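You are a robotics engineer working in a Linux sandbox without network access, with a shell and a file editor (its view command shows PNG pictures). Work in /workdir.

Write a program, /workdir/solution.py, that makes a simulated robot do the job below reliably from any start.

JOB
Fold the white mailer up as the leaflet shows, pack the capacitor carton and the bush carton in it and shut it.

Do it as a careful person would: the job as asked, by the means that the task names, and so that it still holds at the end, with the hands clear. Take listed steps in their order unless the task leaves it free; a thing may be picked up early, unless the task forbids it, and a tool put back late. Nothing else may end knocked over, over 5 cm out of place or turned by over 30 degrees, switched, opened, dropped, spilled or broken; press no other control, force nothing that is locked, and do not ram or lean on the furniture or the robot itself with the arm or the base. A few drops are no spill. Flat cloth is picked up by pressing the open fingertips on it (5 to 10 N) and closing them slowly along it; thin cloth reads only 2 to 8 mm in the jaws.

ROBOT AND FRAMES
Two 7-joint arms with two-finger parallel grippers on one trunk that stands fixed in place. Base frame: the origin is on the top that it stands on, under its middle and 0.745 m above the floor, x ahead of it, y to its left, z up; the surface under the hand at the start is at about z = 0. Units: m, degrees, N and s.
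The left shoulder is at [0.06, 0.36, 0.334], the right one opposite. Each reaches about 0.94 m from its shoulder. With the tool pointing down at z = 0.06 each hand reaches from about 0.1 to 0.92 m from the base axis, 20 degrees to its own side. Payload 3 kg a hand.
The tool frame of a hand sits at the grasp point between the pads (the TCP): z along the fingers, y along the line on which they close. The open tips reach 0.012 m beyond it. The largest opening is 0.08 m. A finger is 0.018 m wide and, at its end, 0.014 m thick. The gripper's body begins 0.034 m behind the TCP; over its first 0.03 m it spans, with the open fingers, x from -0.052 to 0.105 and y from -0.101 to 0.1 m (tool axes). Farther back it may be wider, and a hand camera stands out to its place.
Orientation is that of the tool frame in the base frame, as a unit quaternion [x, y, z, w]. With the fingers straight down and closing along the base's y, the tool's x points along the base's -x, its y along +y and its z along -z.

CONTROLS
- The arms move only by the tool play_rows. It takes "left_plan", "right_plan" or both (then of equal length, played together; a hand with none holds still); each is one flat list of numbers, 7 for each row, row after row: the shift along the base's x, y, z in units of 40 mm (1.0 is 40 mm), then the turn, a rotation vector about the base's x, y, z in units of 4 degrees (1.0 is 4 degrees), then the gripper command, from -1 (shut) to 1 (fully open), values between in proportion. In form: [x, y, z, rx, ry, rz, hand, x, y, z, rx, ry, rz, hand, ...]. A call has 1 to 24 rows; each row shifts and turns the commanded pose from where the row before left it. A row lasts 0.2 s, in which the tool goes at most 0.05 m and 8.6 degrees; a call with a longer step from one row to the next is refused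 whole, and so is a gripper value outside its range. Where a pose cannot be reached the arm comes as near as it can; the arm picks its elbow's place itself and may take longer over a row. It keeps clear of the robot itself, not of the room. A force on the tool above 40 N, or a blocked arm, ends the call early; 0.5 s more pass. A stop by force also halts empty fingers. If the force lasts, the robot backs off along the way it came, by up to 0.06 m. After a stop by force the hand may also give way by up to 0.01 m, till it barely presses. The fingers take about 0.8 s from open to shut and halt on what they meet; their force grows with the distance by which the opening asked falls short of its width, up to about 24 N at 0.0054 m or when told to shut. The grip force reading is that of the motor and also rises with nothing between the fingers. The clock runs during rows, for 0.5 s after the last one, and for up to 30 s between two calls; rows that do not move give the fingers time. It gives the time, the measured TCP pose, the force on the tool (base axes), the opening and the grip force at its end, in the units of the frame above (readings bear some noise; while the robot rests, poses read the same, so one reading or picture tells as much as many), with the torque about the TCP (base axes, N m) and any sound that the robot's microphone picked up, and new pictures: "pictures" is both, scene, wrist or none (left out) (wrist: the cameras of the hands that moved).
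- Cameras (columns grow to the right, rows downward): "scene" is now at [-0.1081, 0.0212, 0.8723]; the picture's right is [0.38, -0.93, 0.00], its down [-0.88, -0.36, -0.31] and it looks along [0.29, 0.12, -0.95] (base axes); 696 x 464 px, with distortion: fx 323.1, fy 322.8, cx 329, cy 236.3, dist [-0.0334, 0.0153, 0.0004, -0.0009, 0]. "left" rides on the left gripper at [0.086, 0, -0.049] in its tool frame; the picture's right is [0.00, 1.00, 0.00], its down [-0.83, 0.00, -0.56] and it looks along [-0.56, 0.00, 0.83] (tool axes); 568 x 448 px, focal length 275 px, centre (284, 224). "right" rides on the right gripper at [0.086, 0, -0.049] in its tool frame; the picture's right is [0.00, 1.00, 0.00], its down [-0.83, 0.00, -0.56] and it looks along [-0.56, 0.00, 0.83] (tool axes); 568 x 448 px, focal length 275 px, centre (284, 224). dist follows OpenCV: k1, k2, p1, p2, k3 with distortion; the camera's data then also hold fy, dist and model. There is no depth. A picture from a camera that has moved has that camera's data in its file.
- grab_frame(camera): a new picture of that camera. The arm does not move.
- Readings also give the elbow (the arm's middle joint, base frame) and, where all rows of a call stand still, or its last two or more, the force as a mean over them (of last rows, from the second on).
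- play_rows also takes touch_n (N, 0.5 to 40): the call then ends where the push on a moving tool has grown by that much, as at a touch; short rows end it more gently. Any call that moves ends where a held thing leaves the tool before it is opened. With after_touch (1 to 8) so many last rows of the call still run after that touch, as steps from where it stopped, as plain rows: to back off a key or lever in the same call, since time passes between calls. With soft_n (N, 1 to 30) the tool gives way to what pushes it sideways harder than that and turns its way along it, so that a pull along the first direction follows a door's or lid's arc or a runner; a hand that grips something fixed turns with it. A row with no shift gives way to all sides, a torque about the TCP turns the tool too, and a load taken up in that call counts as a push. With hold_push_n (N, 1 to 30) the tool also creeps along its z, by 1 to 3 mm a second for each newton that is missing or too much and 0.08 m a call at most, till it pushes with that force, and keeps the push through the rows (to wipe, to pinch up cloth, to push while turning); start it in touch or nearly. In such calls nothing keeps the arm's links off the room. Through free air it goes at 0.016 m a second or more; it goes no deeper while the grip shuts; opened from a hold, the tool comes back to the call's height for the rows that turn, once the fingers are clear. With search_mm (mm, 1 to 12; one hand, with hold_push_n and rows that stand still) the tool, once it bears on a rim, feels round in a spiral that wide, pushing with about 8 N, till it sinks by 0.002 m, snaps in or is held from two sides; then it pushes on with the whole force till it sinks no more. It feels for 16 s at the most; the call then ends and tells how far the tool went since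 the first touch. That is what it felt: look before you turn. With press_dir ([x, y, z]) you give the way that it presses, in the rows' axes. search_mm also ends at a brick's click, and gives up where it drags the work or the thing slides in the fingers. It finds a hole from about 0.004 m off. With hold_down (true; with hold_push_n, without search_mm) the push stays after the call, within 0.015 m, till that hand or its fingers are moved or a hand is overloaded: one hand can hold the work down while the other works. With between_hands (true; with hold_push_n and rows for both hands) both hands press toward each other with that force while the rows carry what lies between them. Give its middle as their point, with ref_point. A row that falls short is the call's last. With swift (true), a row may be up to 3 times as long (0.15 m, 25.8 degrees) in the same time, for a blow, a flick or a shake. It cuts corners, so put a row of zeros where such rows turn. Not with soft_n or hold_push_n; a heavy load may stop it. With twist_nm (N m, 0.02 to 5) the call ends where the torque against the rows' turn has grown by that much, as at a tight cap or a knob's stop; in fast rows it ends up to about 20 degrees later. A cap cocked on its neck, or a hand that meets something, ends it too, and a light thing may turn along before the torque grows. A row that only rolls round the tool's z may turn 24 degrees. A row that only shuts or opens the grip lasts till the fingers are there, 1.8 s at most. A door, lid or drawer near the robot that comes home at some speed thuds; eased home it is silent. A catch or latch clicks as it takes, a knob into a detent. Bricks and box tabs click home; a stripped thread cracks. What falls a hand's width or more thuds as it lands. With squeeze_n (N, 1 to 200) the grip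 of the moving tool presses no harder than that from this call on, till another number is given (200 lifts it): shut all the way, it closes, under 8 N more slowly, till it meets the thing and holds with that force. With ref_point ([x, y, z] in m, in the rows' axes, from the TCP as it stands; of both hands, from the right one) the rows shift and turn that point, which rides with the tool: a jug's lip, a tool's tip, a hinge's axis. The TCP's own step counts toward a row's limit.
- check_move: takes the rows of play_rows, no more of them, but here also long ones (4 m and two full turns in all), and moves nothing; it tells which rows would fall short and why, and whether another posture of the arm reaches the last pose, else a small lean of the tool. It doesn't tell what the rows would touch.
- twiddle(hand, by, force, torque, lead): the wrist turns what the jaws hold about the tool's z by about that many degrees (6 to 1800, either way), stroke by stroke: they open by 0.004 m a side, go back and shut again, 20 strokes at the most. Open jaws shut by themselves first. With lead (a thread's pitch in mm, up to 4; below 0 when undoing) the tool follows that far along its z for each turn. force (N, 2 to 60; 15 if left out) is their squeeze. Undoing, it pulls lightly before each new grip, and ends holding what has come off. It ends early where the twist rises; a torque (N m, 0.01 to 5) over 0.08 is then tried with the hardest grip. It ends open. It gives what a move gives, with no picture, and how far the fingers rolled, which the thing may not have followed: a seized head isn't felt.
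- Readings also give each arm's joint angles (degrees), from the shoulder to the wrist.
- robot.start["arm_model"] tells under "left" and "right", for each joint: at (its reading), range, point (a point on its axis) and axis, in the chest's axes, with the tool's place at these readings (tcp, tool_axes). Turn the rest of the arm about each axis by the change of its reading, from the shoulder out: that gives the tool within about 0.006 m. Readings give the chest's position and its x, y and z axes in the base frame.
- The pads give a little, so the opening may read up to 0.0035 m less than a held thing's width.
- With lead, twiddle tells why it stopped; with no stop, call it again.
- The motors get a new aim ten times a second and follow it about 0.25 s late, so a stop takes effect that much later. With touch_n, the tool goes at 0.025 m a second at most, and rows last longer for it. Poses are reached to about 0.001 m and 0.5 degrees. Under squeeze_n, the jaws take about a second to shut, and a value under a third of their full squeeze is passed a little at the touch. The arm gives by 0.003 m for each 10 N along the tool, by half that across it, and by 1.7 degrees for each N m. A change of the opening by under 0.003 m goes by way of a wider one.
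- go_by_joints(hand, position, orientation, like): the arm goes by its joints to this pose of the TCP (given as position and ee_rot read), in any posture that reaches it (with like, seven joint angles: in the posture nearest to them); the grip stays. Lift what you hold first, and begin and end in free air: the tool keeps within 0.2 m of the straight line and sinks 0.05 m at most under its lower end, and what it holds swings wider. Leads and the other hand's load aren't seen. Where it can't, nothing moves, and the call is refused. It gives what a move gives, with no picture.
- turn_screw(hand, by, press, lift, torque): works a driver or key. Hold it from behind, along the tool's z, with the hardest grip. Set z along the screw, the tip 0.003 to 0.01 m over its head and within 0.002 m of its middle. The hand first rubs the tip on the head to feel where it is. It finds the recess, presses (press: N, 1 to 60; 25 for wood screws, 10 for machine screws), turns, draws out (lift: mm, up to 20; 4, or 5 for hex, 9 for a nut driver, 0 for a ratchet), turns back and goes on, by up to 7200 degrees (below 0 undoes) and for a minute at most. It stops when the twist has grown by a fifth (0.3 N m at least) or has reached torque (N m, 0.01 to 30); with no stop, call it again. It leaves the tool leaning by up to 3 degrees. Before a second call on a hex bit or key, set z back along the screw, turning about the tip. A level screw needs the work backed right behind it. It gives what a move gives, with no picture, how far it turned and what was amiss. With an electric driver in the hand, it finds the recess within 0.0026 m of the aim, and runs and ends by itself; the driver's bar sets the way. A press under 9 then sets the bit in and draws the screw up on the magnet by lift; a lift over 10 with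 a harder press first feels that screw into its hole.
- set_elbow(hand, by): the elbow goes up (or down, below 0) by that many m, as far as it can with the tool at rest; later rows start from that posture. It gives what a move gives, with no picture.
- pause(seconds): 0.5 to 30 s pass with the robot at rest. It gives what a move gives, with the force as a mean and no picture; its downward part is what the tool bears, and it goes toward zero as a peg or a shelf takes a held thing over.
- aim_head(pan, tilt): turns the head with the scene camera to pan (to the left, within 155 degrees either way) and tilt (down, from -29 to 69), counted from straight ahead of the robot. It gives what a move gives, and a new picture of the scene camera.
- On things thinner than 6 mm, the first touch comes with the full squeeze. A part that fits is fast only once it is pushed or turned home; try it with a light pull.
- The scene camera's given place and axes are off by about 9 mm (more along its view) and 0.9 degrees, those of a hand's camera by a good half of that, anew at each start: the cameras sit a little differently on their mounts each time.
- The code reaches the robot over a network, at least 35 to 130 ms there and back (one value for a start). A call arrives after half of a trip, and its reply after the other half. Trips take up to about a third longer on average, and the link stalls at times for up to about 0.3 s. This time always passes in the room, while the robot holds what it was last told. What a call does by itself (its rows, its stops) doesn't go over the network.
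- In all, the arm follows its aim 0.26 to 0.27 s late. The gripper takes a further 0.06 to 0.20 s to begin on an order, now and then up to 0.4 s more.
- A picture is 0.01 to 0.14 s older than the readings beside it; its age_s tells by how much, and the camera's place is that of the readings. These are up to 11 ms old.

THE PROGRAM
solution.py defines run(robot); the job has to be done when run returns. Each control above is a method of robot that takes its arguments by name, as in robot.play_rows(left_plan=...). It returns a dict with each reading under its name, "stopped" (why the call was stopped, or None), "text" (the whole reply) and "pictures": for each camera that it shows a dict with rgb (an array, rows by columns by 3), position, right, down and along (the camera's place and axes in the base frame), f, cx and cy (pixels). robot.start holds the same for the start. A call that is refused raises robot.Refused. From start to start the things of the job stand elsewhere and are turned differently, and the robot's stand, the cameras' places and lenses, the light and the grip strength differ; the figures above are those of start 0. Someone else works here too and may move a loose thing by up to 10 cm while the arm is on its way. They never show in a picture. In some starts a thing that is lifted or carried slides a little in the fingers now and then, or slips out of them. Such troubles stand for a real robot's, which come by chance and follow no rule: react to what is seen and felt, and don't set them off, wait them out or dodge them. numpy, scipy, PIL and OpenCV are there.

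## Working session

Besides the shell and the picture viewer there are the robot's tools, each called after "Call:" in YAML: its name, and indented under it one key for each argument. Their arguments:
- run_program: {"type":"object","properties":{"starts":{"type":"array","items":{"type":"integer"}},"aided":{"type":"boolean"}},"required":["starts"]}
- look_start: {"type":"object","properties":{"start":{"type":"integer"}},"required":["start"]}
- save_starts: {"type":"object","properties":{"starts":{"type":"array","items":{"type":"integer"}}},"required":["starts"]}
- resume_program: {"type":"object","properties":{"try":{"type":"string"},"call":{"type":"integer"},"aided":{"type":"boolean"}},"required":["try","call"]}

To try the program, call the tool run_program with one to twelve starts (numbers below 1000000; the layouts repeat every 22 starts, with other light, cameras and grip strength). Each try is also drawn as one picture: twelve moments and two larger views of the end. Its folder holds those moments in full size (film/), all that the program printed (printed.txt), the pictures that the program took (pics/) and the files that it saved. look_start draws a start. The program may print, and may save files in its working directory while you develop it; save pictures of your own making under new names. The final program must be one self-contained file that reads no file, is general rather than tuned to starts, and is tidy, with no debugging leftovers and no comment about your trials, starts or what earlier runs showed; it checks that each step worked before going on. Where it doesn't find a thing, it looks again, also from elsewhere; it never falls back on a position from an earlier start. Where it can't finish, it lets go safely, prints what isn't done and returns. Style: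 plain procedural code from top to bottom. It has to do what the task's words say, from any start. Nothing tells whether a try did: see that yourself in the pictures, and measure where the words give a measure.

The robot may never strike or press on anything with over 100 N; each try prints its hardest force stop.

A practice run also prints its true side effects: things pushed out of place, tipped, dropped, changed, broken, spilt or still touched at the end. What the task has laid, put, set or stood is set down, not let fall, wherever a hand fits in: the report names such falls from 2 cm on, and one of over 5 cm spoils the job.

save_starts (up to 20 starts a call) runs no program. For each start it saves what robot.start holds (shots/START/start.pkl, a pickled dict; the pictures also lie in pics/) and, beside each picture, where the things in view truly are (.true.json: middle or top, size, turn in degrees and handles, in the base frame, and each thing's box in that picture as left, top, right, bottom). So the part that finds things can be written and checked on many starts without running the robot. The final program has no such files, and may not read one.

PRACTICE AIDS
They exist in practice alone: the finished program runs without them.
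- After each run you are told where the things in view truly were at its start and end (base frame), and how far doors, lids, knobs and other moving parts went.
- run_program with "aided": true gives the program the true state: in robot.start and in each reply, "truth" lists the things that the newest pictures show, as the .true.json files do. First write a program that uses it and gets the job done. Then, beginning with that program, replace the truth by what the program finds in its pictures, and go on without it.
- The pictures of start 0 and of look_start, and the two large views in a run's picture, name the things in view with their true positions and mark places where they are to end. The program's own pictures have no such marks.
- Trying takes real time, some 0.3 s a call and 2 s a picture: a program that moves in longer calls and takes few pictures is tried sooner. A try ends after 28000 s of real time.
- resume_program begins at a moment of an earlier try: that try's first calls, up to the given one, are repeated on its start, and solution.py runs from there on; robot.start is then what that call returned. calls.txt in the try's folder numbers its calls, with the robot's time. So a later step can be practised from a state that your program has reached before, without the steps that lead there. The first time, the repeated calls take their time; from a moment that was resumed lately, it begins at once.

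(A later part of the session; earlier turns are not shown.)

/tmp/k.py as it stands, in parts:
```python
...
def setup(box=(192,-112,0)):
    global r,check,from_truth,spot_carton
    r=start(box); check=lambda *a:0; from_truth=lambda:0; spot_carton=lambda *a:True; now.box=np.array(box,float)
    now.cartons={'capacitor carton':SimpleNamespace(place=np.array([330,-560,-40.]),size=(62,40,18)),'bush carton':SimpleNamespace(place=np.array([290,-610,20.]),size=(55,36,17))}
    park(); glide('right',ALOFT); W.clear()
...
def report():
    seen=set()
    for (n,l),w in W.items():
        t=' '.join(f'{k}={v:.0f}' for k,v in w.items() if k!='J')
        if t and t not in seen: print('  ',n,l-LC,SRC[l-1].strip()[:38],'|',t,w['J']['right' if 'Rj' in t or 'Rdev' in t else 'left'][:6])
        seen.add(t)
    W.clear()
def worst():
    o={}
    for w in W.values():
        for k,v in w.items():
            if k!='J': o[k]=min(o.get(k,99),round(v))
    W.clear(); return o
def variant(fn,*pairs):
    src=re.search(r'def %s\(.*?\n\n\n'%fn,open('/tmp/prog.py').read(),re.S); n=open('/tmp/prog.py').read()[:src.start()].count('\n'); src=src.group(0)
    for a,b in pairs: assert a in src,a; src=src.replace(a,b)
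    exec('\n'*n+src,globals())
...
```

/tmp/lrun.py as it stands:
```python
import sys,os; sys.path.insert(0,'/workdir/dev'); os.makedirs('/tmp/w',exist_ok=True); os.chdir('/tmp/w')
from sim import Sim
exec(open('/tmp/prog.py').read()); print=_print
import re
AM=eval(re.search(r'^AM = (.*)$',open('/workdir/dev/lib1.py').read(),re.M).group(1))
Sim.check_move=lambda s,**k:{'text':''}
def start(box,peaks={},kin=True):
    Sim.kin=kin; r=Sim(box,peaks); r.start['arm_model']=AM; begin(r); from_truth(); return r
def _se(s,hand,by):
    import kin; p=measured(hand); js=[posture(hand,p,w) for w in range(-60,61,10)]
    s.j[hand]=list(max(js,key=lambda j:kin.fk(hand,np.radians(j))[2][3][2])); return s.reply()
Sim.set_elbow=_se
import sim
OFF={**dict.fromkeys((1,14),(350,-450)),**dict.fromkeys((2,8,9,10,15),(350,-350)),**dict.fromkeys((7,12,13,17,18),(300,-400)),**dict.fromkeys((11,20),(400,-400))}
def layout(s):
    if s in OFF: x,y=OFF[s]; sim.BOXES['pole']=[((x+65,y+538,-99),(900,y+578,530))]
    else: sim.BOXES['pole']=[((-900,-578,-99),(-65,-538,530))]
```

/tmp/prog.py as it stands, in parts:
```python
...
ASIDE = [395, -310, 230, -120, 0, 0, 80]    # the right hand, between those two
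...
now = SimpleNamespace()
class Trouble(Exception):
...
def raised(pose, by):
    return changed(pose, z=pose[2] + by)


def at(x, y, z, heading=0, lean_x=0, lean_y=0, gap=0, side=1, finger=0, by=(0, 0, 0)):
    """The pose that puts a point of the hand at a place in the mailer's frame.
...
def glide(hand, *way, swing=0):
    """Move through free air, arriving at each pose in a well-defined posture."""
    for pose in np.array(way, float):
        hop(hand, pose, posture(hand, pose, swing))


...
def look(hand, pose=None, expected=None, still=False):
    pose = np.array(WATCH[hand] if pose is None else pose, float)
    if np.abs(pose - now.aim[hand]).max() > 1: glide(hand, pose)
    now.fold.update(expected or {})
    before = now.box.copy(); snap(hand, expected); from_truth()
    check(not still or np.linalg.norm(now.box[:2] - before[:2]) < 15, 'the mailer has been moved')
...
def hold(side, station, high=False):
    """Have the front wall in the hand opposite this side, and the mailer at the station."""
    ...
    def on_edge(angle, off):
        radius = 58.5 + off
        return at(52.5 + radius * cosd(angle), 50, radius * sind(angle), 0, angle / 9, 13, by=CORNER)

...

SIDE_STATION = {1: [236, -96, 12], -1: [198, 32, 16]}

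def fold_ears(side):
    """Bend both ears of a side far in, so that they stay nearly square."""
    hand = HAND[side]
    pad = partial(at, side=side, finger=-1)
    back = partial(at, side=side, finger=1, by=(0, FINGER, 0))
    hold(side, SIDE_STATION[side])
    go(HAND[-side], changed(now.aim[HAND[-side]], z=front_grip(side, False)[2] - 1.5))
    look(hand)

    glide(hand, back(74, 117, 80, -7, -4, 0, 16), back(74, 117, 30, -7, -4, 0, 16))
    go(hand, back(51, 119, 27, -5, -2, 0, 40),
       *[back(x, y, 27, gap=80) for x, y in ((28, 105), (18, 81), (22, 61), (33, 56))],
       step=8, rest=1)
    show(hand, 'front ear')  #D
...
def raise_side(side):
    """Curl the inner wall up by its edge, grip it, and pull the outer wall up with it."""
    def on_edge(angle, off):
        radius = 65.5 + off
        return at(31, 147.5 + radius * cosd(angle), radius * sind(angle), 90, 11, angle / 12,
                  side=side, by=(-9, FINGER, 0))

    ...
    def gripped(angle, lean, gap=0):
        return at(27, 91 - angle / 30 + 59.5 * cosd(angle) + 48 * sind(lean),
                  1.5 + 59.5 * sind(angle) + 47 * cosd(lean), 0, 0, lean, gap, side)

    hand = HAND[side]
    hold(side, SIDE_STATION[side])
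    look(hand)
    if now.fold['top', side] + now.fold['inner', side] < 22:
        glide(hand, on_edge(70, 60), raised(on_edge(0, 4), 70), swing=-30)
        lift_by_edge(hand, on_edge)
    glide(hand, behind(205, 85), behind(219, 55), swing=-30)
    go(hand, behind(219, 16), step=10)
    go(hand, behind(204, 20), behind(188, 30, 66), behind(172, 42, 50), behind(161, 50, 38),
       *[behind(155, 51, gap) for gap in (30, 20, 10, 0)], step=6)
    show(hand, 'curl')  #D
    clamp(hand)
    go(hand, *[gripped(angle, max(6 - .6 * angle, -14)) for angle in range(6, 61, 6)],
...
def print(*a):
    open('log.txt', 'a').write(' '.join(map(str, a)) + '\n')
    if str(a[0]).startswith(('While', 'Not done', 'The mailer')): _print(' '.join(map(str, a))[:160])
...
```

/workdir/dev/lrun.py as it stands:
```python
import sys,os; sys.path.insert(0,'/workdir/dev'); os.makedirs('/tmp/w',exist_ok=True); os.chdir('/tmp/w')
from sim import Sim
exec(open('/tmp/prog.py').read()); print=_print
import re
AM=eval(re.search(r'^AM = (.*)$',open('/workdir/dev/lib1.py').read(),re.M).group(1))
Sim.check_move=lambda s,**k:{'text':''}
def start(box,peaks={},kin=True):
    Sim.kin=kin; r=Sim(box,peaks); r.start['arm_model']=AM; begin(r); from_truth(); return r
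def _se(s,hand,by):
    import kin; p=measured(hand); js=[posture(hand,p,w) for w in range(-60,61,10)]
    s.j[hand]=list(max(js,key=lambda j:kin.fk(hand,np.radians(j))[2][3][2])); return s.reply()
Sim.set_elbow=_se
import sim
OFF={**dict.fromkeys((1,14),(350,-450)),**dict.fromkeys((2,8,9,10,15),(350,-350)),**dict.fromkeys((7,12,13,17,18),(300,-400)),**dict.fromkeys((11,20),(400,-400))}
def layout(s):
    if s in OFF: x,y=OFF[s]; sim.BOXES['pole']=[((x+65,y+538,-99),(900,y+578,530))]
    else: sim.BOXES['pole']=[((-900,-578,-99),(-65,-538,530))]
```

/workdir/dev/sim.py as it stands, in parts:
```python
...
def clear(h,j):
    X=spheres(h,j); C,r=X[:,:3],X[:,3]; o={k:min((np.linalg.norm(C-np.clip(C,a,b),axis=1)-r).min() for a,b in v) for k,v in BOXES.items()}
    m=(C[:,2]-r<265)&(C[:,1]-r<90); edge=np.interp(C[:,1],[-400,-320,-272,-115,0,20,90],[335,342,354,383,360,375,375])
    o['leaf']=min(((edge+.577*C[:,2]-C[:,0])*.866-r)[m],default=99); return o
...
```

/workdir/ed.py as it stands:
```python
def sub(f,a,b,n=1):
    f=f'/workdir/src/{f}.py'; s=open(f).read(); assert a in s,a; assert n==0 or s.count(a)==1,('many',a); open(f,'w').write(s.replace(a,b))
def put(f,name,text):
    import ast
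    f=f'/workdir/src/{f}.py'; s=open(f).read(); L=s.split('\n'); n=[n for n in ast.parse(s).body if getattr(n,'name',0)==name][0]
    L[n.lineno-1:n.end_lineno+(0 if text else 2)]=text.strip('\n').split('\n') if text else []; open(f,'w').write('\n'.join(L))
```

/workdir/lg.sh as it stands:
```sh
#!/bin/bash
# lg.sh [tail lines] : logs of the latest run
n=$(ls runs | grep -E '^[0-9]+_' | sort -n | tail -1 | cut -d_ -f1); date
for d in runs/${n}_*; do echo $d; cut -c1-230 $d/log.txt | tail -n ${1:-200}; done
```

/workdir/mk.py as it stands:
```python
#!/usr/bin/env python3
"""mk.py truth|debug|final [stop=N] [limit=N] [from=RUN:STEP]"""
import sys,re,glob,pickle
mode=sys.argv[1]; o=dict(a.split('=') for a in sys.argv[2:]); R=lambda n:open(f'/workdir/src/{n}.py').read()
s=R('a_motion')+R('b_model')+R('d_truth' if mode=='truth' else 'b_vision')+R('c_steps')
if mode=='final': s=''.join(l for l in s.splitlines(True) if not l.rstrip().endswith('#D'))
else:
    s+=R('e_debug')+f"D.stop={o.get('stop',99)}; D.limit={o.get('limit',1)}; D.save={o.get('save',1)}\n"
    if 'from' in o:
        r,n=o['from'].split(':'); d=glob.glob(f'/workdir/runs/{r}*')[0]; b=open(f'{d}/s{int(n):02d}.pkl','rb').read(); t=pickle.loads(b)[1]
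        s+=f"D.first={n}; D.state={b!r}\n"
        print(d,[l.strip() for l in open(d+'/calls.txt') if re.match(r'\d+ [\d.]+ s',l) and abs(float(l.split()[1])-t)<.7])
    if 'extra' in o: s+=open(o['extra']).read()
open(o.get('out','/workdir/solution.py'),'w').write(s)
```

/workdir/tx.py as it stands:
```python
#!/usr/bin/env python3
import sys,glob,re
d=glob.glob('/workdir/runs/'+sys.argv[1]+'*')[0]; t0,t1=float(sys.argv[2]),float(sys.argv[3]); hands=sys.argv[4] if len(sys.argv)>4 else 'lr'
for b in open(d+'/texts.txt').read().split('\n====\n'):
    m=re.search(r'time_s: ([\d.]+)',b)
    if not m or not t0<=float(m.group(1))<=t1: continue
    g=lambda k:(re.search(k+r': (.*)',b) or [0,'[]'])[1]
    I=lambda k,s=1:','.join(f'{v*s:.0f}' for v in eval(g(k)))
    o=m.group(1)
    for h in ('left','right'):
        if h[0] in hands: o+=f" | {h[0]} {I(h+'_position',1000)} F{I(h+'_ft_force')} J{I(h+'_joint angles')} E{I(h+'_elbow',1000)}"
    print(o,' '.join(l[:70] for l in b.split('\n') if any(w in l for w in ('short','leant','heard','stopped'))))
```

```bash
cd /workdir && tail -c +29001 src/c_steps.py; cat src/d_truth.py src/e_debug.py; cat /tmp/k.py
```

```text
t(25, 122, 150, 10, 10, 0, 80, side), step=10)
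    look(hand, expected={('wing', side): 99})
    carry([235, -30, 0], HAND[-side])
    check(now.fold['wing', side] > 85, 'the wing does not stay in')


def fold_tuck():
    """Grip the tuck flap and bend it forward, then push its edge down farther."""
    def gripped(angle, x, gap=0, length=18):
        return at(x + length * sind(angle), 40, 160.5 + length * cosd(angle), 90 + angle / 11,
                  angle, 10, gap)

    def on_edge(angle, ahead, above):
        lid = -6 - angle / 15
        return at(-58.7 + 101 * sind(lid) + 50.5 * sind(lid + angle) + ahead, 40,
                  60.2 + 101 * cosd(lid) + 50.5 * cosd(lid + angle) + above, 90,
                  np.interp(angle, [75, 110], [0, 15]), 0, 80, by=(0, 42, -46))

    hold(1, [242, -38, -13], high=True)
    look('left')
    if now.fold['tuck'] < 15:
        glide('left', gripped(0, -68, 80, 70))
        go('left', gripped(0, -68, 80), step=12)
        go('left', gripped(-3, -64, 20), gripped(-3, -60))
        clamp('left')
        go('left', gripped(20, -62), gripped(45, -66), turn=4, rest=1)
        show('left', 'bent')  #D
        go('left', gripped(18, -60))
        set_gap('left', 80)
        go('left', gripped(0, -55, 80, 70))
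        now.fold['tuck'] = 20
        glide('left', WATCH['left'])
    let_go()
    look('left')
    glide('left', on_edge(22, 15, 70))
    go('left', on_edge(22, 3, 8), step=15)
    go('left', *[on_edge(angle, 1, 0) for angle in np.linspace(25, 112, 12)], step=6, rest=1)
    show('left', 'pushed')  #D
    go('left', on_edge(70, 20, 5), on_edge(45, 25, 85))
    look('left', expected={'tuck': 55})
    check(now.fold['tuck'] > 30, 'the tuck flap does not stay bent')


def shut():
    """Crease the lid, back the mailer against the post's foot and steer the tuck flap in."""
    def rear(x, z, lean_x=18, lean_y=0):
        return at(x, 0, z, -45, lean_x, lean_y, 80, finger=-1, by=(-9, 0, 0))

    def flat(x, z, lean_x=12, lean_y=-15):
        return at(x, -55, z, -45, lean_x, lean_y, 80, finger=1, by=(9, 0, 0))

    def on_lid(angle, radius, lean=20):
        return rear(-65 + radius * sind(angle), 64 + radius * cosd(angle), lean)

    glide('left', PARK['left'])
    hold(1, [170, 0, 0], high=True)
    let_go()
    look('right')
    glide('right', rear(60, 215, 15))
    go('right', rear(-68, 215, 15))
    go('right', rear(-64, 176, 15), on_lid(10, 104, 15), on_lid(30, 106), step=7, rest=1)
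    show('right', 'lid 30')  #D
    go('right', on_lid(50, 109), on_lid(70, 112, 22), on_lid(86, 116, 25), step=7)
    show('right', 'creased')  #D
    wait(10)
    go('right', on_lid(65, 120), on_lid(45, 125), rear(42, 175), step=10)
    look('right', expected={'lid': 39, 'tuck': 58, 'back': 90})
    glide('right', rear(42, 175))
    go('right', rear(45, 125), rear(47, 106), step=5, rest=1)
    show('right', 'on')  #D
    carry([107, 0, 0], 'right', holding=False)
    show('right', 'foot')  #D
    go('right', rear(42, 92), rear(41, 80), rear(43, 70, 20, -4), step=4, rest=1)
    show('right', 'tucked')  #D
    go('right', flat(2, 72, 16, -12), flat(12, 68), flat(25, 61), step=3, turn=2)
    show('right', 'pressed')  #D
    wait(20)
    go('right', flat(25, 100), at(120, -40, 150, -45, gap=80))
    look('right', expected={'lid': 90, 'tuck': 89, 'back': 90})
    check(now.fold['lid'] + now.fold['back'] > 172, 'the lid does not stay shut')


# ---------------------------------------------------------------- the job

def begin(robot):
    now.robot, now.arms = robot, robot.start['arm_model']
    now.reading = robot.pause(seconds=.5)
    now.aim = {}
    for hand, side in SIDE.items():
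        joints = now.reading[hand + '_joint angles']
        now.aim[hand] = measured(hand, side * (180 - joints[0] - joints[2] + joints[4] + joints[6]))
    now.box = np.zeros(3)
    now.fold = dict.fromkeys(PANELS, 0.)
    now.mounts = {camera: np.zeros(6) for camera in ('scene', *SIDE)}
    now.cartons, now.latched, now.holder, now.carrying = {}, set(), None, False


def survey():
    park()
    find_mailer()
    for name in CARTONS:
        search_carton(name)


STEPS = [
    ('finding the things', survey),
    ('clearing the table', clear_table),
    ('measuring the left camera', calibrate, 'left'),
    ('placing the blank', place_blank),
    ('measuring the right camera', calibrate, 'right'),
    ('raising the front wall', raise_front),
    ('creasing the back wall', crease_back),
    ('raising the back wall', raise_back),
    ('folding the left ears', fold_ears, 1),
    ('raising the left wall', raise_side, 1),
    ('rolling the left wall in', roll_side, 1),
    ('folding the right ears', fold_ears, -1),
    ('raising the right wall', raise_side, -1),
    ('rolling the right wall in', roll_side, -1),
    *[(f'packing the {name}', pack, name) for name in CARTONS],
    ('folding the right wing', fold_wing, -1),
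    ('folding the left wing', fold_wing, 1),
    ('folding the tuck flap', fold_tuck),
    ('shutting the lid', shut),
]


def run(robot):
    begin(robot)
    for number, (title, step, *arguments) in enumerate(STEPS):
        for _ in range(TRIES):
            try:
                debug_step(number, title)  #D
                step(*arguments)
                break
            except Trouble as trouble:
                print(f'While {title}: {trouble}')
                debug_trouble()  #D
                retreat()
        else:
            print('Not done: ' + ', '.join(step[0] for step in STEPS[number:]))
            return
    print('The mailer is folded, packed and shut.')


def snap(camera, tag=''):
    r = now.robot.grab_frame(camera=camera); take_truth(r); save_view(r, camera, tag); return r
def from_truth():
    b = true_box(); b[2] = now.box[2] + wrap(b[2] - now.box[2]); now.box = b
    for k, v in true_folds().items(): now.fold[k] = v
def look(hand, pose=None, expected=None, still=False):
    pose = np.array(WATCH[hand] if pose is None else pose, float)
    if np.abs(pose - now.aim[hand]).max() > 1: glide(hand, pose)
    now.fold.update(expected or {})
    before = now.box.copy(); snap(hand, expected); from_truth()
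    check(not still or np.linalg.norm(now.box[:2] - before[:2]) < 15, 'the mailer has been moved')
def find_mailer(): snap('scene'); from_truth()
def calibrate(hand):
    side = SIDE[hand]
    if hand == 'right': glide('left', PARK['left']); glide('right', ASIDE)
    for x, y, heading in ((100, 0, 90), (100, 0, 0), (80, 120, 20)):
        look(hand, [*(now.box[:2] + [x, y]), 170, side * heading, 0, 0, 80])
    if hand == 'right': glide('right', ASIDE)
def spot_carton(name, camera):
    snap(camera, name); t = D.T.get(name)
    if not t: return False
    now.cartons[name] = SimpleNamespace(place=np.array([t['centre'][0]*1000, t['centre'][1]*1000, t['yaw']]), size=CARTONS[name]); return True
def search_carton(name):
    for c in ('scene', 'left', 'right'):
        if spot_carton(name, c) and name == 'bush carton': return
def find_carton(name):
    approach(now.cartons[name].place); spot_carton(name, 'right')


import pickle
np.set_printoptions(precision=1, suppress=True, linewidth=220)
D = SimpleNamespace(T={}, seen=set(), n=0, calls=0, log=[], step='', stop=99, troubles=0, limit=1, save=True)
class Halt(BaseException): pass
TN = {'front': 'front wall', 'back': 'back wall', 'lid': 'lid', 'tuck': 'tuck flap'}
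for _s, _n in ((1, 'right '), (-1, 'left ')):
    TN.update({(k, _s): _n + v for k, v in (('front ear', 'front ear'), ('back ear', 'back ear'), ('outer', 'outer wall'), ('top', 'wall top'), ('inner', 'inner wall'), ('wing', 'lid wing'))})
def short(k): return {'front': 'F', 'back': 'B'}.get(k, k) if isinstance(k, str) else ''.join(w[0] for w in k[0].split()) + '+-'[k[1] < 0]
_print = print
def print(*a):
    open('log.txt', 'a').write(' '.join(map(str, a)) + '\n')
    if str(a[0]).startswith(('While', 'Not done', 'The mailer')): _print(' '.join(map(str, a))[:160])
def take_truth(r):
    D.seen = set()
    for t in r.get('truth', []):
        n = t['name'].replace('white mailer ', ''); o = D.T.get(n, t); D.T[n] = t; D.seen.add(n)
        if 'now' not in t and 'centre' in t and n != 'white mailer' and 'carton' not in n and np.linalg.norm(np.subtract(o['centre'], t['centre'])) > .003: print('   MOVED', n, o['centre'], t['centre'])
def true_box():
    t = D.T['white mailer']; return np.array([t['centre'][0]*1000, t['centre'][1]*1000, wrap(t['yaw']-90)])
def true_folds(): return {k: D.T[n]['now'] for k, n in TN.items() if n in D.seen}
def save_view(r, camera, tag):
    D.n += 1
    if 'pictures' in r and D.save:
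        p = dict(r['pictures'][camera]); p['rgb'] = cv2.imencode('.png', p['rgb'])[1]
        pickle.dump(dict(pic=p, camera=camera, tag=tag, step=D.step, truth=dict(D.T), seen=D.seen, aim={h: measured(h) for h in SIDE}, box=now.box, fold=dict(now.fold), reading={k: v for k, v in now.reading.items() if k not in ('pictures', 'truth')}, mounts=now.mounts, cartons=now.cartons, holder=now.holder), open(f'v{D.n:03d}.pkl', 'wb'))
def debug_reply(r):
    take_truth(r); open('texts.txt', 'a').write(r['text'] + '\n====\n')
    odd = [l[:170] for l in r['text'].split('\n') if any(w in l for w in ('short', 'sound', 'leant', 'heard', 'stopped'))]
    if odd: print('   !!', odd)
def show(h, tag=''):
    m = measured(h); t = D.T.get('white mailer'); I = lambda v: ','.join(f'{x:.0f}' for x in v); f = true_folds()
    last = D.__dict__.setdefault('last', {}); ch = {k: v for k, v in f.items() if abs(v - last.get(k, 0)) > 1.5}; last.update(ch)
    print(' ', tag, h[0], I(in_box(m)[:3]), 'F', I(force(h)), f'w{m[6]:.0f}', ' '.join(f'{short(k)}={v:.0f}' for k, v in ch.items()), f"@{I(true_box())} t{t.get('tilt')}" if t else '', 'J', I(now.reading[h + '_joint angles']), now.robot.contacts() if hasattr(type(now.robot), 'contacts') else '')
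def debug_step(n, title):
    if hasattr(type(now.robot), 'contacts'): print('   ', now.robot.contacts())
    n += D.first; D.step = title; print(n, title, 't', now.reading.get('time_s'), 'box', now.box)
    pickle.dump(({k: v for k, v in now.__dict__.items() if k not in ('robot', 'reading')}, now.reading.get('time_s')), open(f's{n:02d}.pkl', 'wb'))
    if n >= D.stop: raise Halt
def debug_trouble():
    for h in SIDE: show(h, 'TROUBLE')
    D.troubles += 1
    if D.troubles >= D.limit: raise Halt
D.first = 0; D.state = None
_run, _begin = run, begin
def begin(robot):
    take_truth(robot.start)
    if not D.state: return _begin(robot)
    now.robot = robot; now.reading = robot.pause(seconds=.5); now.__dict__.update(pickle.loads(D.state)[0])
def run(robot):
    del STEPS[:D.first]
    try: _run(robot)
    except Halt: pass
exec(open('/tmp/lrun.py').read())
import kin,linecache
def setup(box=(192,-112,0)):
    global r,check,from_truth,spot_carton
    r=start(box); check=lambda *a:0; from_truth=lambda:0; spot_carton=lambda *a:True; now.box=np.array(box,float)
    now.cartons={'capacitor carton':SimpleNamespace(place=np.array([330,-560,-40.]),size=(62,40,18)),'bush carton':SimpleNamespace(place=np.array([290,-610,20.]),size=(55,36,17))}
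    park(); glide('right',ALOFT); W.clear()
SRC=open('/tmp/prog.py').read().split('\n'); L0=[i for i,l in enumerate(SRC) if 'PANELS = make' in l][0]; LC=[i for i,l in enumerate(SRC) if 'holding and letting go' in l][0]-2; W={}
def gaps(s):
    f=sys._getframe()
    while f and not(f.f_code.co_filename=='<string>' and f.f_lineno>L0 and f.f_code.co_name not in('look','press_down')): f=f.f_back
    if not f: return
    w=W.setdefault((f.f_code.co_name,f.f_lineno),{})
    G={t:[s.m.geom(f'{t}.{k}').id for k in ('body','block','cam','wrist','bulge','fin+','fin-')] for t in 'LR'}
    d,a,b=min((sim.mujoco.mj_geomDistance(s.m,s.d,a,b,.04,None) or 1,a,b) for a in G['L'] for b in G['R']); o={'gap:'+s.m.geom(a).name[2:5]+'/'+s.m.geom(b).name[2:5]:d*1000}
    for h in SIDE:
        t=h[0].upper(); o.update({t+k:v for k,v in sim.clear(h,s.j[h]).items()}); o[t+'j3']=-abs(s.j[h][2]); o[t+'dev']=-s.dev.get(h,0); o[t+'j4']=(174-s.j[h][3])*10; o[t+'table']=sim.spheres(h,s.j[h])[28:-17,2].min()+10
    for k,v in o.items():
        if v<min(w.get(k,99),LIM.get(k[1:],15)): w[k]=v
    w['J']={h:np.round(s.j[h]).astype(int).tolist() for h in SIDE}
LIM={'j3':-91,'dev':-14,'pole':16,'leaf':0,'post':2,'shirt':-1,'j4':3,'ap:bod/blo':8,'ap:blo/bod':6,'ap:bod/bod':8,'ap:bod/wri':8,'ap:wri/bod':8}
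Sim.gaps=gaps; show=lambda *a:0
def report():
    seen=set()
    for (n,l),w in W.items():
        t=' '.join(f'{k}={v:.0f}' for k,v in w.items() if k!='J')
        if t and t not in seen: print('  ',n,l-LC,SRC[l-1].strip()[:38],'|',t,w['J']['right' if 'Rj' in t or 'Rdev' in t else 'left'][:6])
        seen.add(t)
    W.clear()
def worst():
    o={}
    for w in W.values():
        for k,v in w.items():
            if k!='J': o[k]=min(o.get(k,99),round(v))
    W.clear(); return o
def variant(fn,*pairs):
    src=re.search(r'def %s\(.*?\n\n\n'%fn,open('/tmp/prog.py').read(),re.S); n=open('/tmp/prog.py').read()[:src.start()].count('\n'); src=src.group(0)
    for a,b in pairs: assert a in src,a; src=src.replace(a,b)
    exec('\n'*n+src,globals())
if len(sys.argv)>2:
    setup()
    for n,(t,f,*a) in list(enumerate(STEPS))[2:int(sys.argv[2])]:
        f(*a)
        if n>=int(sys.argv[1]): print(n,t); report()
        W.clear()
```

```bash
cd /workdir && ./mk.py truth out=/tmp/prog.py && nproc && cat > /tmp/k9.py <<'EOF'
import sys; sys.argv=sys.argv[:1]
exec(open('/tmp/k.py').read())
for st,sw in (([236,-96,12],-30),([248,-98,4],-30),([245,-105,0],-30),([245,-105,0],-10),([240,-110,5],-20),([250,-110,0],-20)):
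    setup(SIDE_STATION[1]); now.holder=None
    glide('right',ASIDE); hold(1,SIDE_STATION[1]); W.clear()
    variant('raise_side',("hold(side, SIDE_STATION[side])",f"hold(side, {st})"),("4), 70), swing=-30",f"4), 70), swing={sw}"))
    try: raise_side(1)
    except Exception as e: print('ERR',e)
    print(st,sw); report()
EOF
time python3 /tmp/k9.py 2>&1 | tail -60
```

```text
2
[236, -96, 12] -30
   raise_side 393 glide(hand, on_edge(70, 60), raised(on | Lj4=-10 [116, -16, -76, 174, -24, 18]
   lift_by_edge 206 go(hand, raised(on_edge(0, 4), 70), ra | Lj4=-3 Lj3=-136 [164, -28, -136, 164, -71, 13]
   lift_by_edge 207 go(hand, raised(on_edge(0, 4), .2), st | Lj3=-137 [164, -30, -137, 163, -76, 14]
   lift_by_edge 208 go(hand, raised(on_edge(0, -6), .2), s | Lj3=-136 [164, -31, -135, 162, -75, 15]
   lift_by_edge 210 go(hand, *[raised(on_edge(angle, -6),  | Lj3=-134 [147, -27, -112, 165, -58, 15]
   lift_by_edge 212 go(hand, on_edge(70, 15), step=5) | Lj3=-110 [133, -28, -99, 168, -55, 19]
   raise_side 395 glide(hand, behind(205, 85), behind(21 | Lj3=-99 [1, 6, 49, 169, -26, 6]
[248, -98, 4] -30
   hold 48 carry(station, hand) | Rleaf=-3 [54, -47, 0, 158, 0, 69]
   raise_side 393 glide(hand, on_edge(70, 60), raised(on | Rleaf=-3 Lpole=0 [120, -11, -79, 169, -8, 21]
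   lift_by_edge 206 go(hand, raised(on_edge(0, 4), 70), ra | Lpole=0 Rleaf=-3 Lj3=-136 [164, -26, -136, 162, -55, 15]
   lift_by_edge 207 go(hand, raised(on_edge(0, 4), .2), st | Lpole=0 Lj3=-137 Rleaf=-3 [164, -28, -137, 161, -60, 16]
   lift_by_edge 210 go(hand, *[raised(on_edge(angle, -6),  | Lpole=0 Lj3=-134 Rleaf=-3 [147, -27, -113, 162, -46, 18]
   lift_by_edge 212 go(hand, on_edge(70, 15), step=5) | Lpole=3 Lj3=-110 Rleaf=-3 [134, -27, -100, 164, -44, 22]
   raise_side 395 glide(hand, behind(205, 85), behind(21 | Lpole=1 Lj3=-100 Rleaf=-3 [4, 8, 43, 165, -24, 9]
[245, -105, 0] -30
   raise_side 393 glide(hand, on_edge(70, 60), raised(on | Lpole=0 [129, -10, -88, 166, -8, 23]
   lift_by_edge 206 go(hand, raised(on_edge(0, 4), 70), ra | Lpole=0 Lj3=-135 [164, -27, -135, 159, -52, 18]
   lift_by_edge 207 go(hand, raised(on_edge(0, 4), .2), st | Lpole=0 Lj3=-136 [164, -29, -136, 158, -56, 18]
   lift_by_edge 210 go(hand, *[raised(on_edge(angle, -6),  | Lpole=0 Lj3=-133 [149, -28, -113, 159, -45, 21]
   lift_by_edge 212 go(hand, on_edge(70, 15), step=5) | Lj3=-111 Lpole=16 [137, -27, -102, 161, -41, 24]
   raise_side 395 glide(hand, behind(205, 85), behind(21 | Lpole=0 Lj3=-102 [7, 9, 39, 163, -23, 10]
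[245, -105, 0] -10
   raise_side 393 glide(hand, on_edge(70, 60), raised(on | Lpole=0 [127, -6, -83, 166, 4, 22]
   lift_by_edge 206 go(hand, raised(on_edge(0, 4), 70), ra | Lpole=0 Lj3=-135 [164, -27, -135, 159, -52, 18]
   lift_by_edge 207 go(hand, raised(on_edge(0, 4), .2), st | Lpole=0 Lj3=-136 [164, -29, -136, 158, -56, 18]
   lift_by_edge 210 go(hand, *[raised(on_edge(angle, -6),  | Lpole=0 Lj3=-133 [149, -28, -113, 159, -45, 21]
   lift_by_edge 212 go(hand, on_edge(70, 15), step=5) | Lj3=-111 Lpole=16 [137, -27, -102, 161, -41, 24]
   raise_side 395 glide(hand, behind(205, 85), behind(21 | Lpole=0 Lj3=-102 [7, 9, 39, 163, -23, 10]
[240, -110, 5] -20
   raise_side 393 glide(hand, on_edge(70, 60), raised(on | Lpole=10 [122, -10, -77, 169, -2, 20]
   lift_by_edge 206 go(hand, raised(on_edge(0, 4), 70), ra | Lpole=11 Lj3=-134 [164, -28, -134, 161, -59, 16]
   lift_by_edge 207 go(hand, raised(on_edge(0, 4), .2), st | Lpole=11 Lj3=-135 [164, -30, -135, 160, -64, 17]
   lift_by_edge 208 go(hand, raised(on_edge(0, -6), .2), s | Lpole=10 Lj3=-135 [164, -32, -134, 159, -64, 18]
   lift_by_edge 210 go(hand, *[raised(on_edge(angle, -6),  | Lpole=10 Lj3=-132 [149, -29, -113, 161, -51, 19]
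   lift_by_edge 212 go(hand, on_edge(70, 15), step=5) | Lj3=-111 Lpole=15 [137, -29, -102, 163, -48, 23]
   raise_side 395 glide(hand, behind(205, 85), behind(21 | Lpole=15 Lj3=-102 [8, 8, 41, 165, -24, 9]
[250, -110, 0] -20
   hold 48 carry(station, hand) | Rleaf=-3 [54, -47, 0, 158, 0, 69]
   raise_side 393 glide(hand, on_edge(70, 60), raised(on | Rleaf=-3 Lpole=0 [-46, 8, 88, 165, -2, 23]
   lift_by_edge 206 go(hand, raised(on_edge(0, 4), 70), ra | Lpole=0 Rleaf=-3 [2, 20, 34, 161, -25, 12]
   lift_by_edge 210 go(hand, *[raised(on_edge(angle, -6),  | Lpole=1 Rleaf=-3 [-18, 17, 61, 161, -12, 15]
   lift_by_edge 212 go(hand, on_edge(70, 15), step=5) | Rleaf=-3 Lpole=14 [-34, 14, 78, 163, -7, 19]
real	0m8.203s
user	0m8.296s
sys	0m0.089s
```

```bash
cd /workdir && cat > /tmp/k9.py <<'EOF'
import sys; sys.argv=sys.argv[:1]
exec(open('/tmp/k.py').read())
for st in ([240,-110,5],[238,-112,8],[238,-116,6]):
  for xe,ln in ((22,11),(27,11)):
   for sw in (0,15,30):
    setup(SIDE_STATION[1]); now.holder=None
    glide('right',ASIDE); hold(1,SIDE_STATION[1]); W.clear()
    variant('raise_side',("hold(side, SIDE_STATION[side])",f"hold(side, {st})"),("4), 70), swing=-30",f"4), 70), swing={sw}"),("at(31,",f"at({xe},"),("90, 11,",f"90, {ln},"))
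    try: raise_side(1)
    except Exception as e: print('ERR',e)
    print(st,xe,ln,sw,worst())
EOF
time python3 /tmp/k9.py 2>&1 | tail -60
```

```text
[240, -110, 5] 22 11 0 {}
[240, -110, 5] 22 11 15 {}
[240, -110, 5] 22 11 30 {}
[240, -110, 5] 27 11 0 {'Lpole': 14}
[240, -110, 5] 27 11 15 {'Lpole': 13}
[240, -110, 5] 27 11 30 {'Lpole': 14}
[238, -112, 8] 22 11 0 {}
[238, -112, 8] 22 11 15 {}
[238, -112, 8] 22 11 30 {}
[238, -112, 8] 27 11 0 {}
[238, -112, 8] 27 11 15 {}
[238, -112, 8] 27 11 30 {}
[238, -116, 6] 22 11 0 {}
[238, -116, 6] 22 11 15 {}
[238, -116, 6] 22 11 30 {}
[238, -116, 6] 27 11 0 {}
[238, -116, 6] 27 11 15 {}
[238, -116, 6] 27 11 30 {}
real	0m22.161s
user	0m22.166s
sys	0m0.143s
```

```bash
cd /workdir && python3 - <<'EOF'
from ed import *
sub('c_steps',"raised(on_edge(0, 4), 70), swing=-30)","raised(on_edge(0, 4), 70))")
sub('c_steps',"at(31, 147.5","at(27, 147.5")
EOF
./mk.py truth out=/tmp/prog.py; python3 /tmp/k.py 7 14; echo ======; sed -i 's/1: \[236, -96, 12\]/1: [238, -112, 8]/' /tmp/prog.py; python3 /tmp/k.py 7 12
```

```text
7 raising the back wall
   raise_back 295 press_down(at(28, -124, 0, -160, -3.8, | Rleaf=-5 [58, -24, 0, 158, 0, 46]
   raise_back 310 go('right', changed(now.aim['right'],  | Rleaf=-2 [-34, 21, 77, 160, -57, 5]
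   raise_back 311 go('right', at(26, -126, 28, -160, 5,  | Rleaf=-25 [-34, 21, 77, 160, -57, 5]
   raise_back 319 go('left', wing_grip(135), step=12, ho | Lleaf=-3 [53, 28, -2, 121, 52, 65]
8 folding the left ears
   fold_ears 346 glide(hand, back(74, 117, 80, -7, -4,  | Lpole=14 [70, 15, -14, 159, -2, 5]
9 raising the left wall
   raise_side 393 glide(hand, on_edge(70, 60), raised(on | Lj4=-2 [72, -7, -14, 174, 29, 18]
10 rolling the left wall in
   roll_side 427 carry([108, -18, 0], holder, hand) | Lj4=0 [70, -13, 12, 174, 7, 19]
11 folding the right ears
   hold 43 glide(hand, grip(50, 130) + np.r_[spin | Ldev=-18 [4, 14, 46, 155, -14, 14]
   hold 48 carry(station, hand) | Lpole=14 [28, 13, 16, 171, -23, -6]
12 raising the right wall
13 rolling the right wall in
======
7 raising the back wall
   raise_back 295 press_down(at(28, -124, 0, -160, -3.8, | Rleaf=-5 [58, -24, 0, 158, 0, 46]
   raise_back 310 go('right', changed(now.aim['right'],  | Rleaf=-2 [-34, 21, 77, 160, -57, 5]
   raise_back 311 go('right', at(26, -126, 28, -160, 5,  | Rleaf=-25 [-34, 21, 77, 160, -57, 5]
   raise_back 319 go('left', wing_grip(135), step=12, ho | Lleaf=-3 [53, 28, -2, 121, 52, 65]
   raise_back 324 glide('left', raised(wing_grip(96), 4) | Ldev=-15 [145, -11, -72, 167, 29, -3]
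8 folding the left ears
   hold 43 glide(hand, grip(50, 130) + np.r_[spin | gap:wri/blo=-5 gap:wri/bod=-1 [58, -24, 0, 158, 0, 46]
   hold 45 go(hand, grip(36 if high else 48), ste | gap:wri/blo=-5 [58, -24, 0, 158, 0, 46]
   hold 48 carry(station, hand) | gap:wri/blo=4 [58, -24, 0, 158, 0, 46]
   fold_ears 356 go(hand, pad(-66, 121, 27, 60, 12, 20, | Lpole=14 [17, 28, 38, 152, -30, 1]
9 raising the left wall
10 rolling the left wall in
   roll_side 427 carry([108, -18, 0], holder, hand) | Lj4=0 [70, -13, 12, 174, 7, 19]
11 folding the right ears
   hold 43 glide(hand, grip(50, 130) + np.r_[spin | Ldev=-18 [4, 14, 46, 155, -14, 14]
   hold 48 carry(station, hand) | Lpole=14 [28, 13, 16, 171, -23, -6]
```

```bash
cd /workdir && python3 - <<'EOF'
from ed import *
sub('c_steps',"""    hold(side, SIDE_STATION[side])
    look(hand)
    if now.fold['top', side]""","""    hold(side, SIDE_STATION[side] + np.array([2, -16, -4]) * (side > 0))
    look(hand)
    if now.fold['top', side]""")
EOF
./mk.py truth out=/tmp/prog.py; python3 /tmp/k.py 9 20; echo "now.carrying=False; D.first=8" > /tmp/x.py; ./mk.py truth limit=3 from=116_start14:9 extra=/tmp/x.py
```

```text
9 raising the left wall
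10 rolling the left wall in
   roll_side 427 carry([108, -18, 0], holder, hand) | Lj4=0 [70, -13, 12, 174, 7, 19]
11 folding the right ears
   hold 43 glide(hand, grip(50, 130) + np.r_[spin | Ldev=-18 [4, 14, 46, 155, -14, 14]
   hold 48 carry(station, hand) | Lpole=14 [28, 13, 16, 171, -23, -6]
12 raising the right wall
13 rolling the right wall in
14 packing the capacitor carton
   pick_up 511 go('right', carton_grip(before, headin | Rleaf=-16 [54, -47, 0, 158, 0, 69]
   pick_up 516 go('right', carton_grip(place, heading | Rleaf=-36 [54, -47, 0, 158, 0, 69]
   pick_up 517 go('right', carton_grip(place, heading | Rleaf=-46 [54, -47, 0, 158, 0, 69]
   pick_up 522 go('right', carton_grip(place, heading | Rleaf=-34 [54, -47, 0, 158, 0, 69]
   pack 600 glide('right', [375, -450, 90, -110, 0 | Rleaf=-55 [54, -47, 0, 158, 0, 69]
15 packing the bush carton
   pack 600 glide('right', [375, -450, 90, -110, 0 | Rleaf=-55 [54, -47, 0, 158, 0, 69]
16 folding the right wing
17 folding the left wing
   hold 43 glide(hand, grip(50, 130) + np.r_[spin | gap:blo/bul=14 [58, -24, 0, 158, 0, 46]
   fold_wing 628 go(hand, outer(-52, 116, 118, 88, 16,  | gap:bod/blo=7 [114, 5, -53, 151, 48, 39]
18 folding the tuck flap
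19 shutting the lid
   shut 700 go('right', rear(-64, 176, 15), on_lid | Rpost=1 [54, -47, 0, 158, 0, 69]
/workdir/runs/116_start14 ['249 417.1 s go_by_joints', '250 417.2 s grab_frame']
```

Call:
resume_program:
  try: "116_start14"
  call: 250
  aided: true

```text
start 14: the program ran to its end; ended at 692 s after 176 calls; force stops 0; side effects: spares mailer front is still touched; spares mailer back is still touched; picture: runs/119_start14/film.png
truly, at the start (base frame, m): white mailer middle [0.283, -0.33, 0.002], turned 83.0 degrees; capacitor carton middle [0.321, -0.609, 0.009], turned -71.0 degrees; white mailer inside top [0.279, -0.329, 0.003], turned 83.0 degrees; bush carton middle [0.257, -0.694, 0.009], turned -164.0 degrees; yellow t-shirt middle [0.039, -0.758, 0.032], its own corners (two of the hem, then the upper outer ends) [[0.06, -0.815, 0.001], [0.013, -0.765, 0.001], [0.049, -0.652, 0.004], [0.075, -0.73, 0.001]], the middle of its top edge [0.072, -0.743, 0.059], 18% lying open; white mailer right front ear middle [0.376, -0.233, 0.002], turned to -0.0 degrees (shut 90.0, open 0.0); green shorts middle [-0.251, -0.714, 0.031], its own corners (two of the hem, then the upper outer ends) [[-0.288, -0.683, 0.001], [-0.325, -0.78, 0.002], [-0.134, -0.78, 0.002], [-0.209, -0.661, 0.002]], the middle of its top edge [-0.15, -0.628, 0.001], 22% lying open; white mailer right inner wall middle [0.306, -0.148, 0.002], turned to 0.0 degrees (shut 90.0, open 0.0); white mailer right wall top middle [0.302, -0.18, 0.002], turned to 0.0 degrees (shut 90.0, open 0.0); white mailer left inner wall middle [0.259, -0.511, 0.002], turned to 0.0 degrees (shut 90.0, open 0.0); white mailer right outer wall middle [0.298, -0.213, 0.002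], turned to -0.0 degrees (shut 90.0, open 0.0); white mailer left wall top middle [0.263, -0.479, 0.002], turned to 0.0 degrees (shut 90.0, open 0.0); white mailer left back ear middle [0.189, -0.427, 0.002], turned to 0.0 degrees (shut 90.0, open 0.0); white mailer front wall middle [0.364, -0.34, 0.002], turned to 0.0 degrees (shut 90.0, open 0.0)
truly, at the end (base frame, m): white mailer middle [0.1, -0.027, 0.009], turned 82.0 degrees; capacitor carton middle [0.321, -0.609, 0.009], turned -71.0 degrees; white mailer inside top [0.096, -0.026, 0.011], turned 82.0 degrees; bush carton middle [0.257, -0.694, 0.009], turned -164.0 degrees; white mailer front wall middle [0.168, -0.036, 0.025], turned to 62.0 degrees (shut 90.0, open 0.0); white mailer right front ear middle [0.162, 0.054, 0.038], turned to 80.3 degrees (shut 90.0, open 0.0); white mailer right inner wall middle [0.124, 0.081, 0.069], turned to 72.0 degrees (shut 90.0, open 0.0); white mailer right outer wall middle [0.118, 0.083, 0.028], turned to 41.0 degrees (shut 90.0, open 0.0); white mailer right wall top middle [0.125, 0.105, 0.051], turned to 35.0 degrees (shut 90.0, open 0.0); white mailer back wall middle [0.049, -0.019, 0.046], turned to 83.4 degrees (shut 90.0, open 0.0); white mailer lid middle [0.052, -0.02, 0.126], turned to 0.4 degrees (shut 90.0, open 0.0); white mailer left front ear middle [0.153, -0.143, 0.024], turned to -1.0 degrees (shut 90.0, open 0.0); white mailer right lid wing middle [0.067, 0.078, 0.127], turned to 3.3 degrees (shut 90.0, open 0.0); white mailer left outer wall middle [0.083, -0.143, 0.01], turned to 1.2 degrees (shut 90.0, open 0.0); white mailer tuck flap middle [0.054, -0.02, 0.203], turned to 0.0 degrees (shut 90.0, open 0.0); white mailer left back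 ear middle [0.034, -0.126, 0.045], turned to -0.0 degrees (shut 90.0, open 0.0)
truly, parts that move: white mailer right front ear turns from 90 (shut) to 0 (open) degrees: -0 at the start, -0 to 157.2 on the way, 80.3 at the end; white mailer right inner wall turns from 90 (shut) to 0 (open) degrees: 0 at the start, 0 to 134.2 on the way, 72 at the end; white mailer right wall top turns from 90 (shut) to 0 (open) degrees: 0 at the start, -2.3 to 68.3 on the way, 35 at the end; white mailer left inner wall turns from 90 (shut) to 0 (open) degrees: 0 at the start, 0 to 0.4 on the way, 0.3 at the end; white mailer right outer wall turns from 90 (shut) to 0 (open) degrees: -0 at the start, -0 to 90.4 on the way, 41 at the end; white mailer left wall top turns from 90 (shut) to 0 (open) degrees: 0 at the start, -0.5 to 0.4 on the way, 0.4 at the end; white mailer left back ear turns from 90 (shut) to 0 (open) degrees: 0 at the start, 0 to 0 on the way, -0 at the end; white mailer front wall turns from 90 (shut) to 0 (open) degrees: 0 at the start, 0 to 86 on the way, 62 at the end
While rolling the left wall in: the tabs did not catch
While rolling the left wall in: stopped in row 12 (left hand): the force on the tool changed by as much as was asked; the commanded pose now lies on the row's l
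While rolling the left wall in: the left hand did not get hold of the card
```

```bash
cd /workdir; ./lg.sh 150 | cut -c1-200
```

```text
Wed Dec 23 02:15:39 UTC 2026
runs/119_start14
8 folding the left ears t 418.0 box [236. -97.  12.]
   hop refused left [229. -79. 131. 131.   5.   4.  50.] [ 30.   7.  37. 145.   3.  28.  15.] it found no way there; nothing moved
  held l 56,41,49 F -1,-3,6 w3 F=62 B=73 w+=3 @210,-42,0 t0 J 27,17,26,148,-7,20,-30 
  held r 54,-66,26 F 0,-0,0 w2 F=85 B=70 @236,-99,12 t1 J -8,16,35,165,-34,6,-43 
  front ear l 33,111,28 F -1,1,0 w80 fe+=157 @237,-98,12 t0 J 66,16,-3,156,5,8,-110 
  back ear 1 l -20,71,31 F -1,1,-1 w37 B=83 fe+=80 be+=86 @237,-99,12 t0 J 18,27,35,153,-39,-2,-75 
  back ear 2 l -39,103,31 F 1,-1,0 w80 B=62 be+=147 @236,-99,12 t0 J 20,22,44,153,19,18,-117 
9 raising the left wall t 503.4 box [236. -99.  12.]
  held r 55,-62,25 F 0,-0,1 w2 be+=75 @238,-111,8 t0 J -7,15,31,167,-34,3,-41 
  push l 13,220,3 F -1,10,2 w0  @238,-113,8 t0 J 113,24,-44,159,79,28,-88 
  lifted l 14,177,58 F -0,1,1 w0 t+=12 i+=64 @238,-111,8 t0 J 120,10,-54,161,63,23,-76 
  curl l 26,153,50 F 0,3,-1 w2 B=64 o+=15 i+=62 @238,-111,8 t0 J 18,12,33,161,-31,9,-91 
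  pulled l 27,85,107 F 1,2,-6 w2 fe+=89 be+=88 o+=88 t+=-2 i+=10 o-=3 @237,-110,8 t3 J 18,10,44,145,-16,37,-96 
10 rolling the left wall in t 555.3 box [ 238. -110.    8.]
  held r 56,-65,25 F -1,-1,8 w2 fe+=81 o+=43 i+=31 @237,-97,12 t1 J -7,16,33,164,-34,6,-42 
  rolled l 3,97,96 F 1,0,1 w44 fe+=89 o+=88 t+=6 i+=47 @237,-97,12 t1 J 58,3,8,156,-2,24,-107 
  propped l 2,98,96 F 0,-0,0 w44 o-=1 @108,-16,0 t0 J 42,-17,50,174,35,22,-130 
  astride l -3,73,28 F 0,0,1 w36 B=86 t+=8 i+=134 @107,-18,0 t0 J 43,13,23,165,-58,6,-56 
   !! ['stopped in row 6 (left hand): the held thing left the tool; the commanded pose is now the measured one']
  near l -3,84,19 F -1,-4,23 w16 o+=90 t+=55 i+=116 @107,-16,0 t0 J 48,15,17,164,-68,4,-48 
   !! ['stopped in row 4 (left hand): the held thing left the tool; the commanded pose is now the measured one']
  pinched l -3,86,18 F 0,3,12 w9 be+=90 t+=68 i+=112 @107,-16,0 t0 J 48,15,16,164,-70,4,-47 
While rolling the left wall in: the tabs did not catch
  TROUBLE l 26,89,230 F -0,-0,0 w80 B=74 fe+=82 i+=73 @229,-44,0 t0 J 57,-24,1,158,0,46,-47 
  TROUBLE r 54,-65,24 F -1,2,5 w2  @229,-44,0 t0 J 7,16,30,162,-31,8,-23 
10 rolling the left wall in t 614.7 box [229. -44.   0.]
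  held r 54,-66,26 F -1,-0,2 w2 B=71 be+=75 o+=48 @235,-95,12 t0 J -10,16,35,165,-37,6,-40 
  rolled l 3,97,95 F 1,-0,-0 w44 t+=35 @235,-95,12 t0 J 58,3,8,156,-2,23,-107 
  propped l 1,97,95 F 0,-0,-0 w44 be+=80 @109,-17,0 t0 J 42,-16,49,174,33,22,-128 
   !! ["stopped in row 12 (left hand): the force on the tool changed by as much as was asked; the commanded pose now lies on the row's line, as far along as the tool got"]
While rolling the left wall in: stopped in row 12 (left hand): the force on the tool changed by as much as was asked; the commanded pose now lies on the row's line, as far along as the tool got
  TROUBLE l -3,86,55 F -1,2,5 w54 B=84 o+=43 t+=50 i+=70 @109,-18,0 t0 J 24,2,52,173,-15,7,-88 
  TROUBLE r 56,-67,26 F 1,-1,1 w2  @109,-18,0 t0 J 29,13,26,170,-37,1,1 
10 rolling the left wall in t 678.5 box [108. -18.   0.]
While rolling the left wall in: the left hand did not get hold of the card
  TROUBLE l 59,41,49 F 4,0,6 w0 F=62 be+=78 o+=41 t+=35 i+=72 @100,-27,-8 t8 J 33,13,33,157,-8,15,-27 
  TROUBLE r 232,-85,220 F 0,-0,-0 w79  @100,-27,-8 t8 J 38,-27,-0,162,-0,45,-88 
```

```bash
cd /workdir && ./tx.py 119_start14 575 605 l | cut -c1-170; grep -l -i "click" runs/*/texts.txt runs/*/printed.txt runs/*/log.txt 2>/dev/null | tail -30; ls dev exp* 2>/dev/null | head -80
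```

```text
575.6 | l 106,65,62 F0,-0,2 J31,5,41,171,-31,6,-77 E107,269,644 
578.2 | l 105,55,40 F0,0,1 J43,13,23,165,-58,6,-56 E141,237,623 
580.5 | l 105,66,35 F1,-2,1 J46,14,18,165,-66,5,-50 E143,234,622 stopped in row 6 (left hand): the held thing left the tool; the comman
581.7 | l 106,66,34 F0,-2,2 J47,14,18,165,-66,5,-50 E147,232,622 
583.1 | l 105,66,31 F-1,-4,23 J48,15,17,164,-68,4,-48 E148,226,616 
584.7 | l 105,68,31 F-0,-1,4 J47,15,18,164,-67,5,-50 E149,228,619 stopped in row 4 (left hand): the held thing left the tool; the comman
586.1 | l 105,68,31 F-1,0,18 J48,15,16,164,-69,4,-48 E149,226,617 
587.7 | l 105,68,30 F1,6,15 J48,15,16,164,-70,4,-47 E150,228,616 
589.1 | l 106,67,32 F0,-1,0 J47,15,17,164,-68,4,-48 E148,227,621 
591.0 | l 111,66,93 F0,0,0 J28,-10,62,171,32,18,-128 E6,303,652 
593.0 | l 178,59,93 F1,-0,-1 J13,-5,60,168,15,17,-128 E53,288,653 
594.8 | l 231,38,93 F-0,0,1 J4,4,56,161,-12,19,-116 E124,289,646 
596.6 | l 238,49,128 F0,0,0 J36,-7,26,163,6,24,-118 E68,309,657 
598.1 | l 245,60,163 F0,-1,-0 J58,-14,0,164,0,30,-102 E61,358,661 
599.6 | l 245,60,162 F-1,0,0 J58,-14,1,164,0,30,-102 E61,358,661 
601.0 | l 250,53,202 F0,0,-1 J57,-20,1,162,0,38,-74 E43,383,658 
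602.5 | l 255,45,242 F-0,-0,0 J57,-24,1,158,0,46,-47 E28,404,658 
604.8 | l 255,45,242 F0,-0,0 J57,-24,1,158,0,46,-47 E28,404,658 
runs/089_start0/texts.txt
runs/102_start0/texts.txt
runs/089_start0/printed.txt
runs/102_start0/printed.txt
dev:
f.py
k.py
kin.py
last_experiment.py
layouts.py
lib0.py
lib1.py
lrun.py
m084.py
mont.py
p.py
pk.py
post.py
s1.py
s2.py
s3.py
sim.py
t.py
t1.py
t2.py
t3.py
t4.py
vis.py
```

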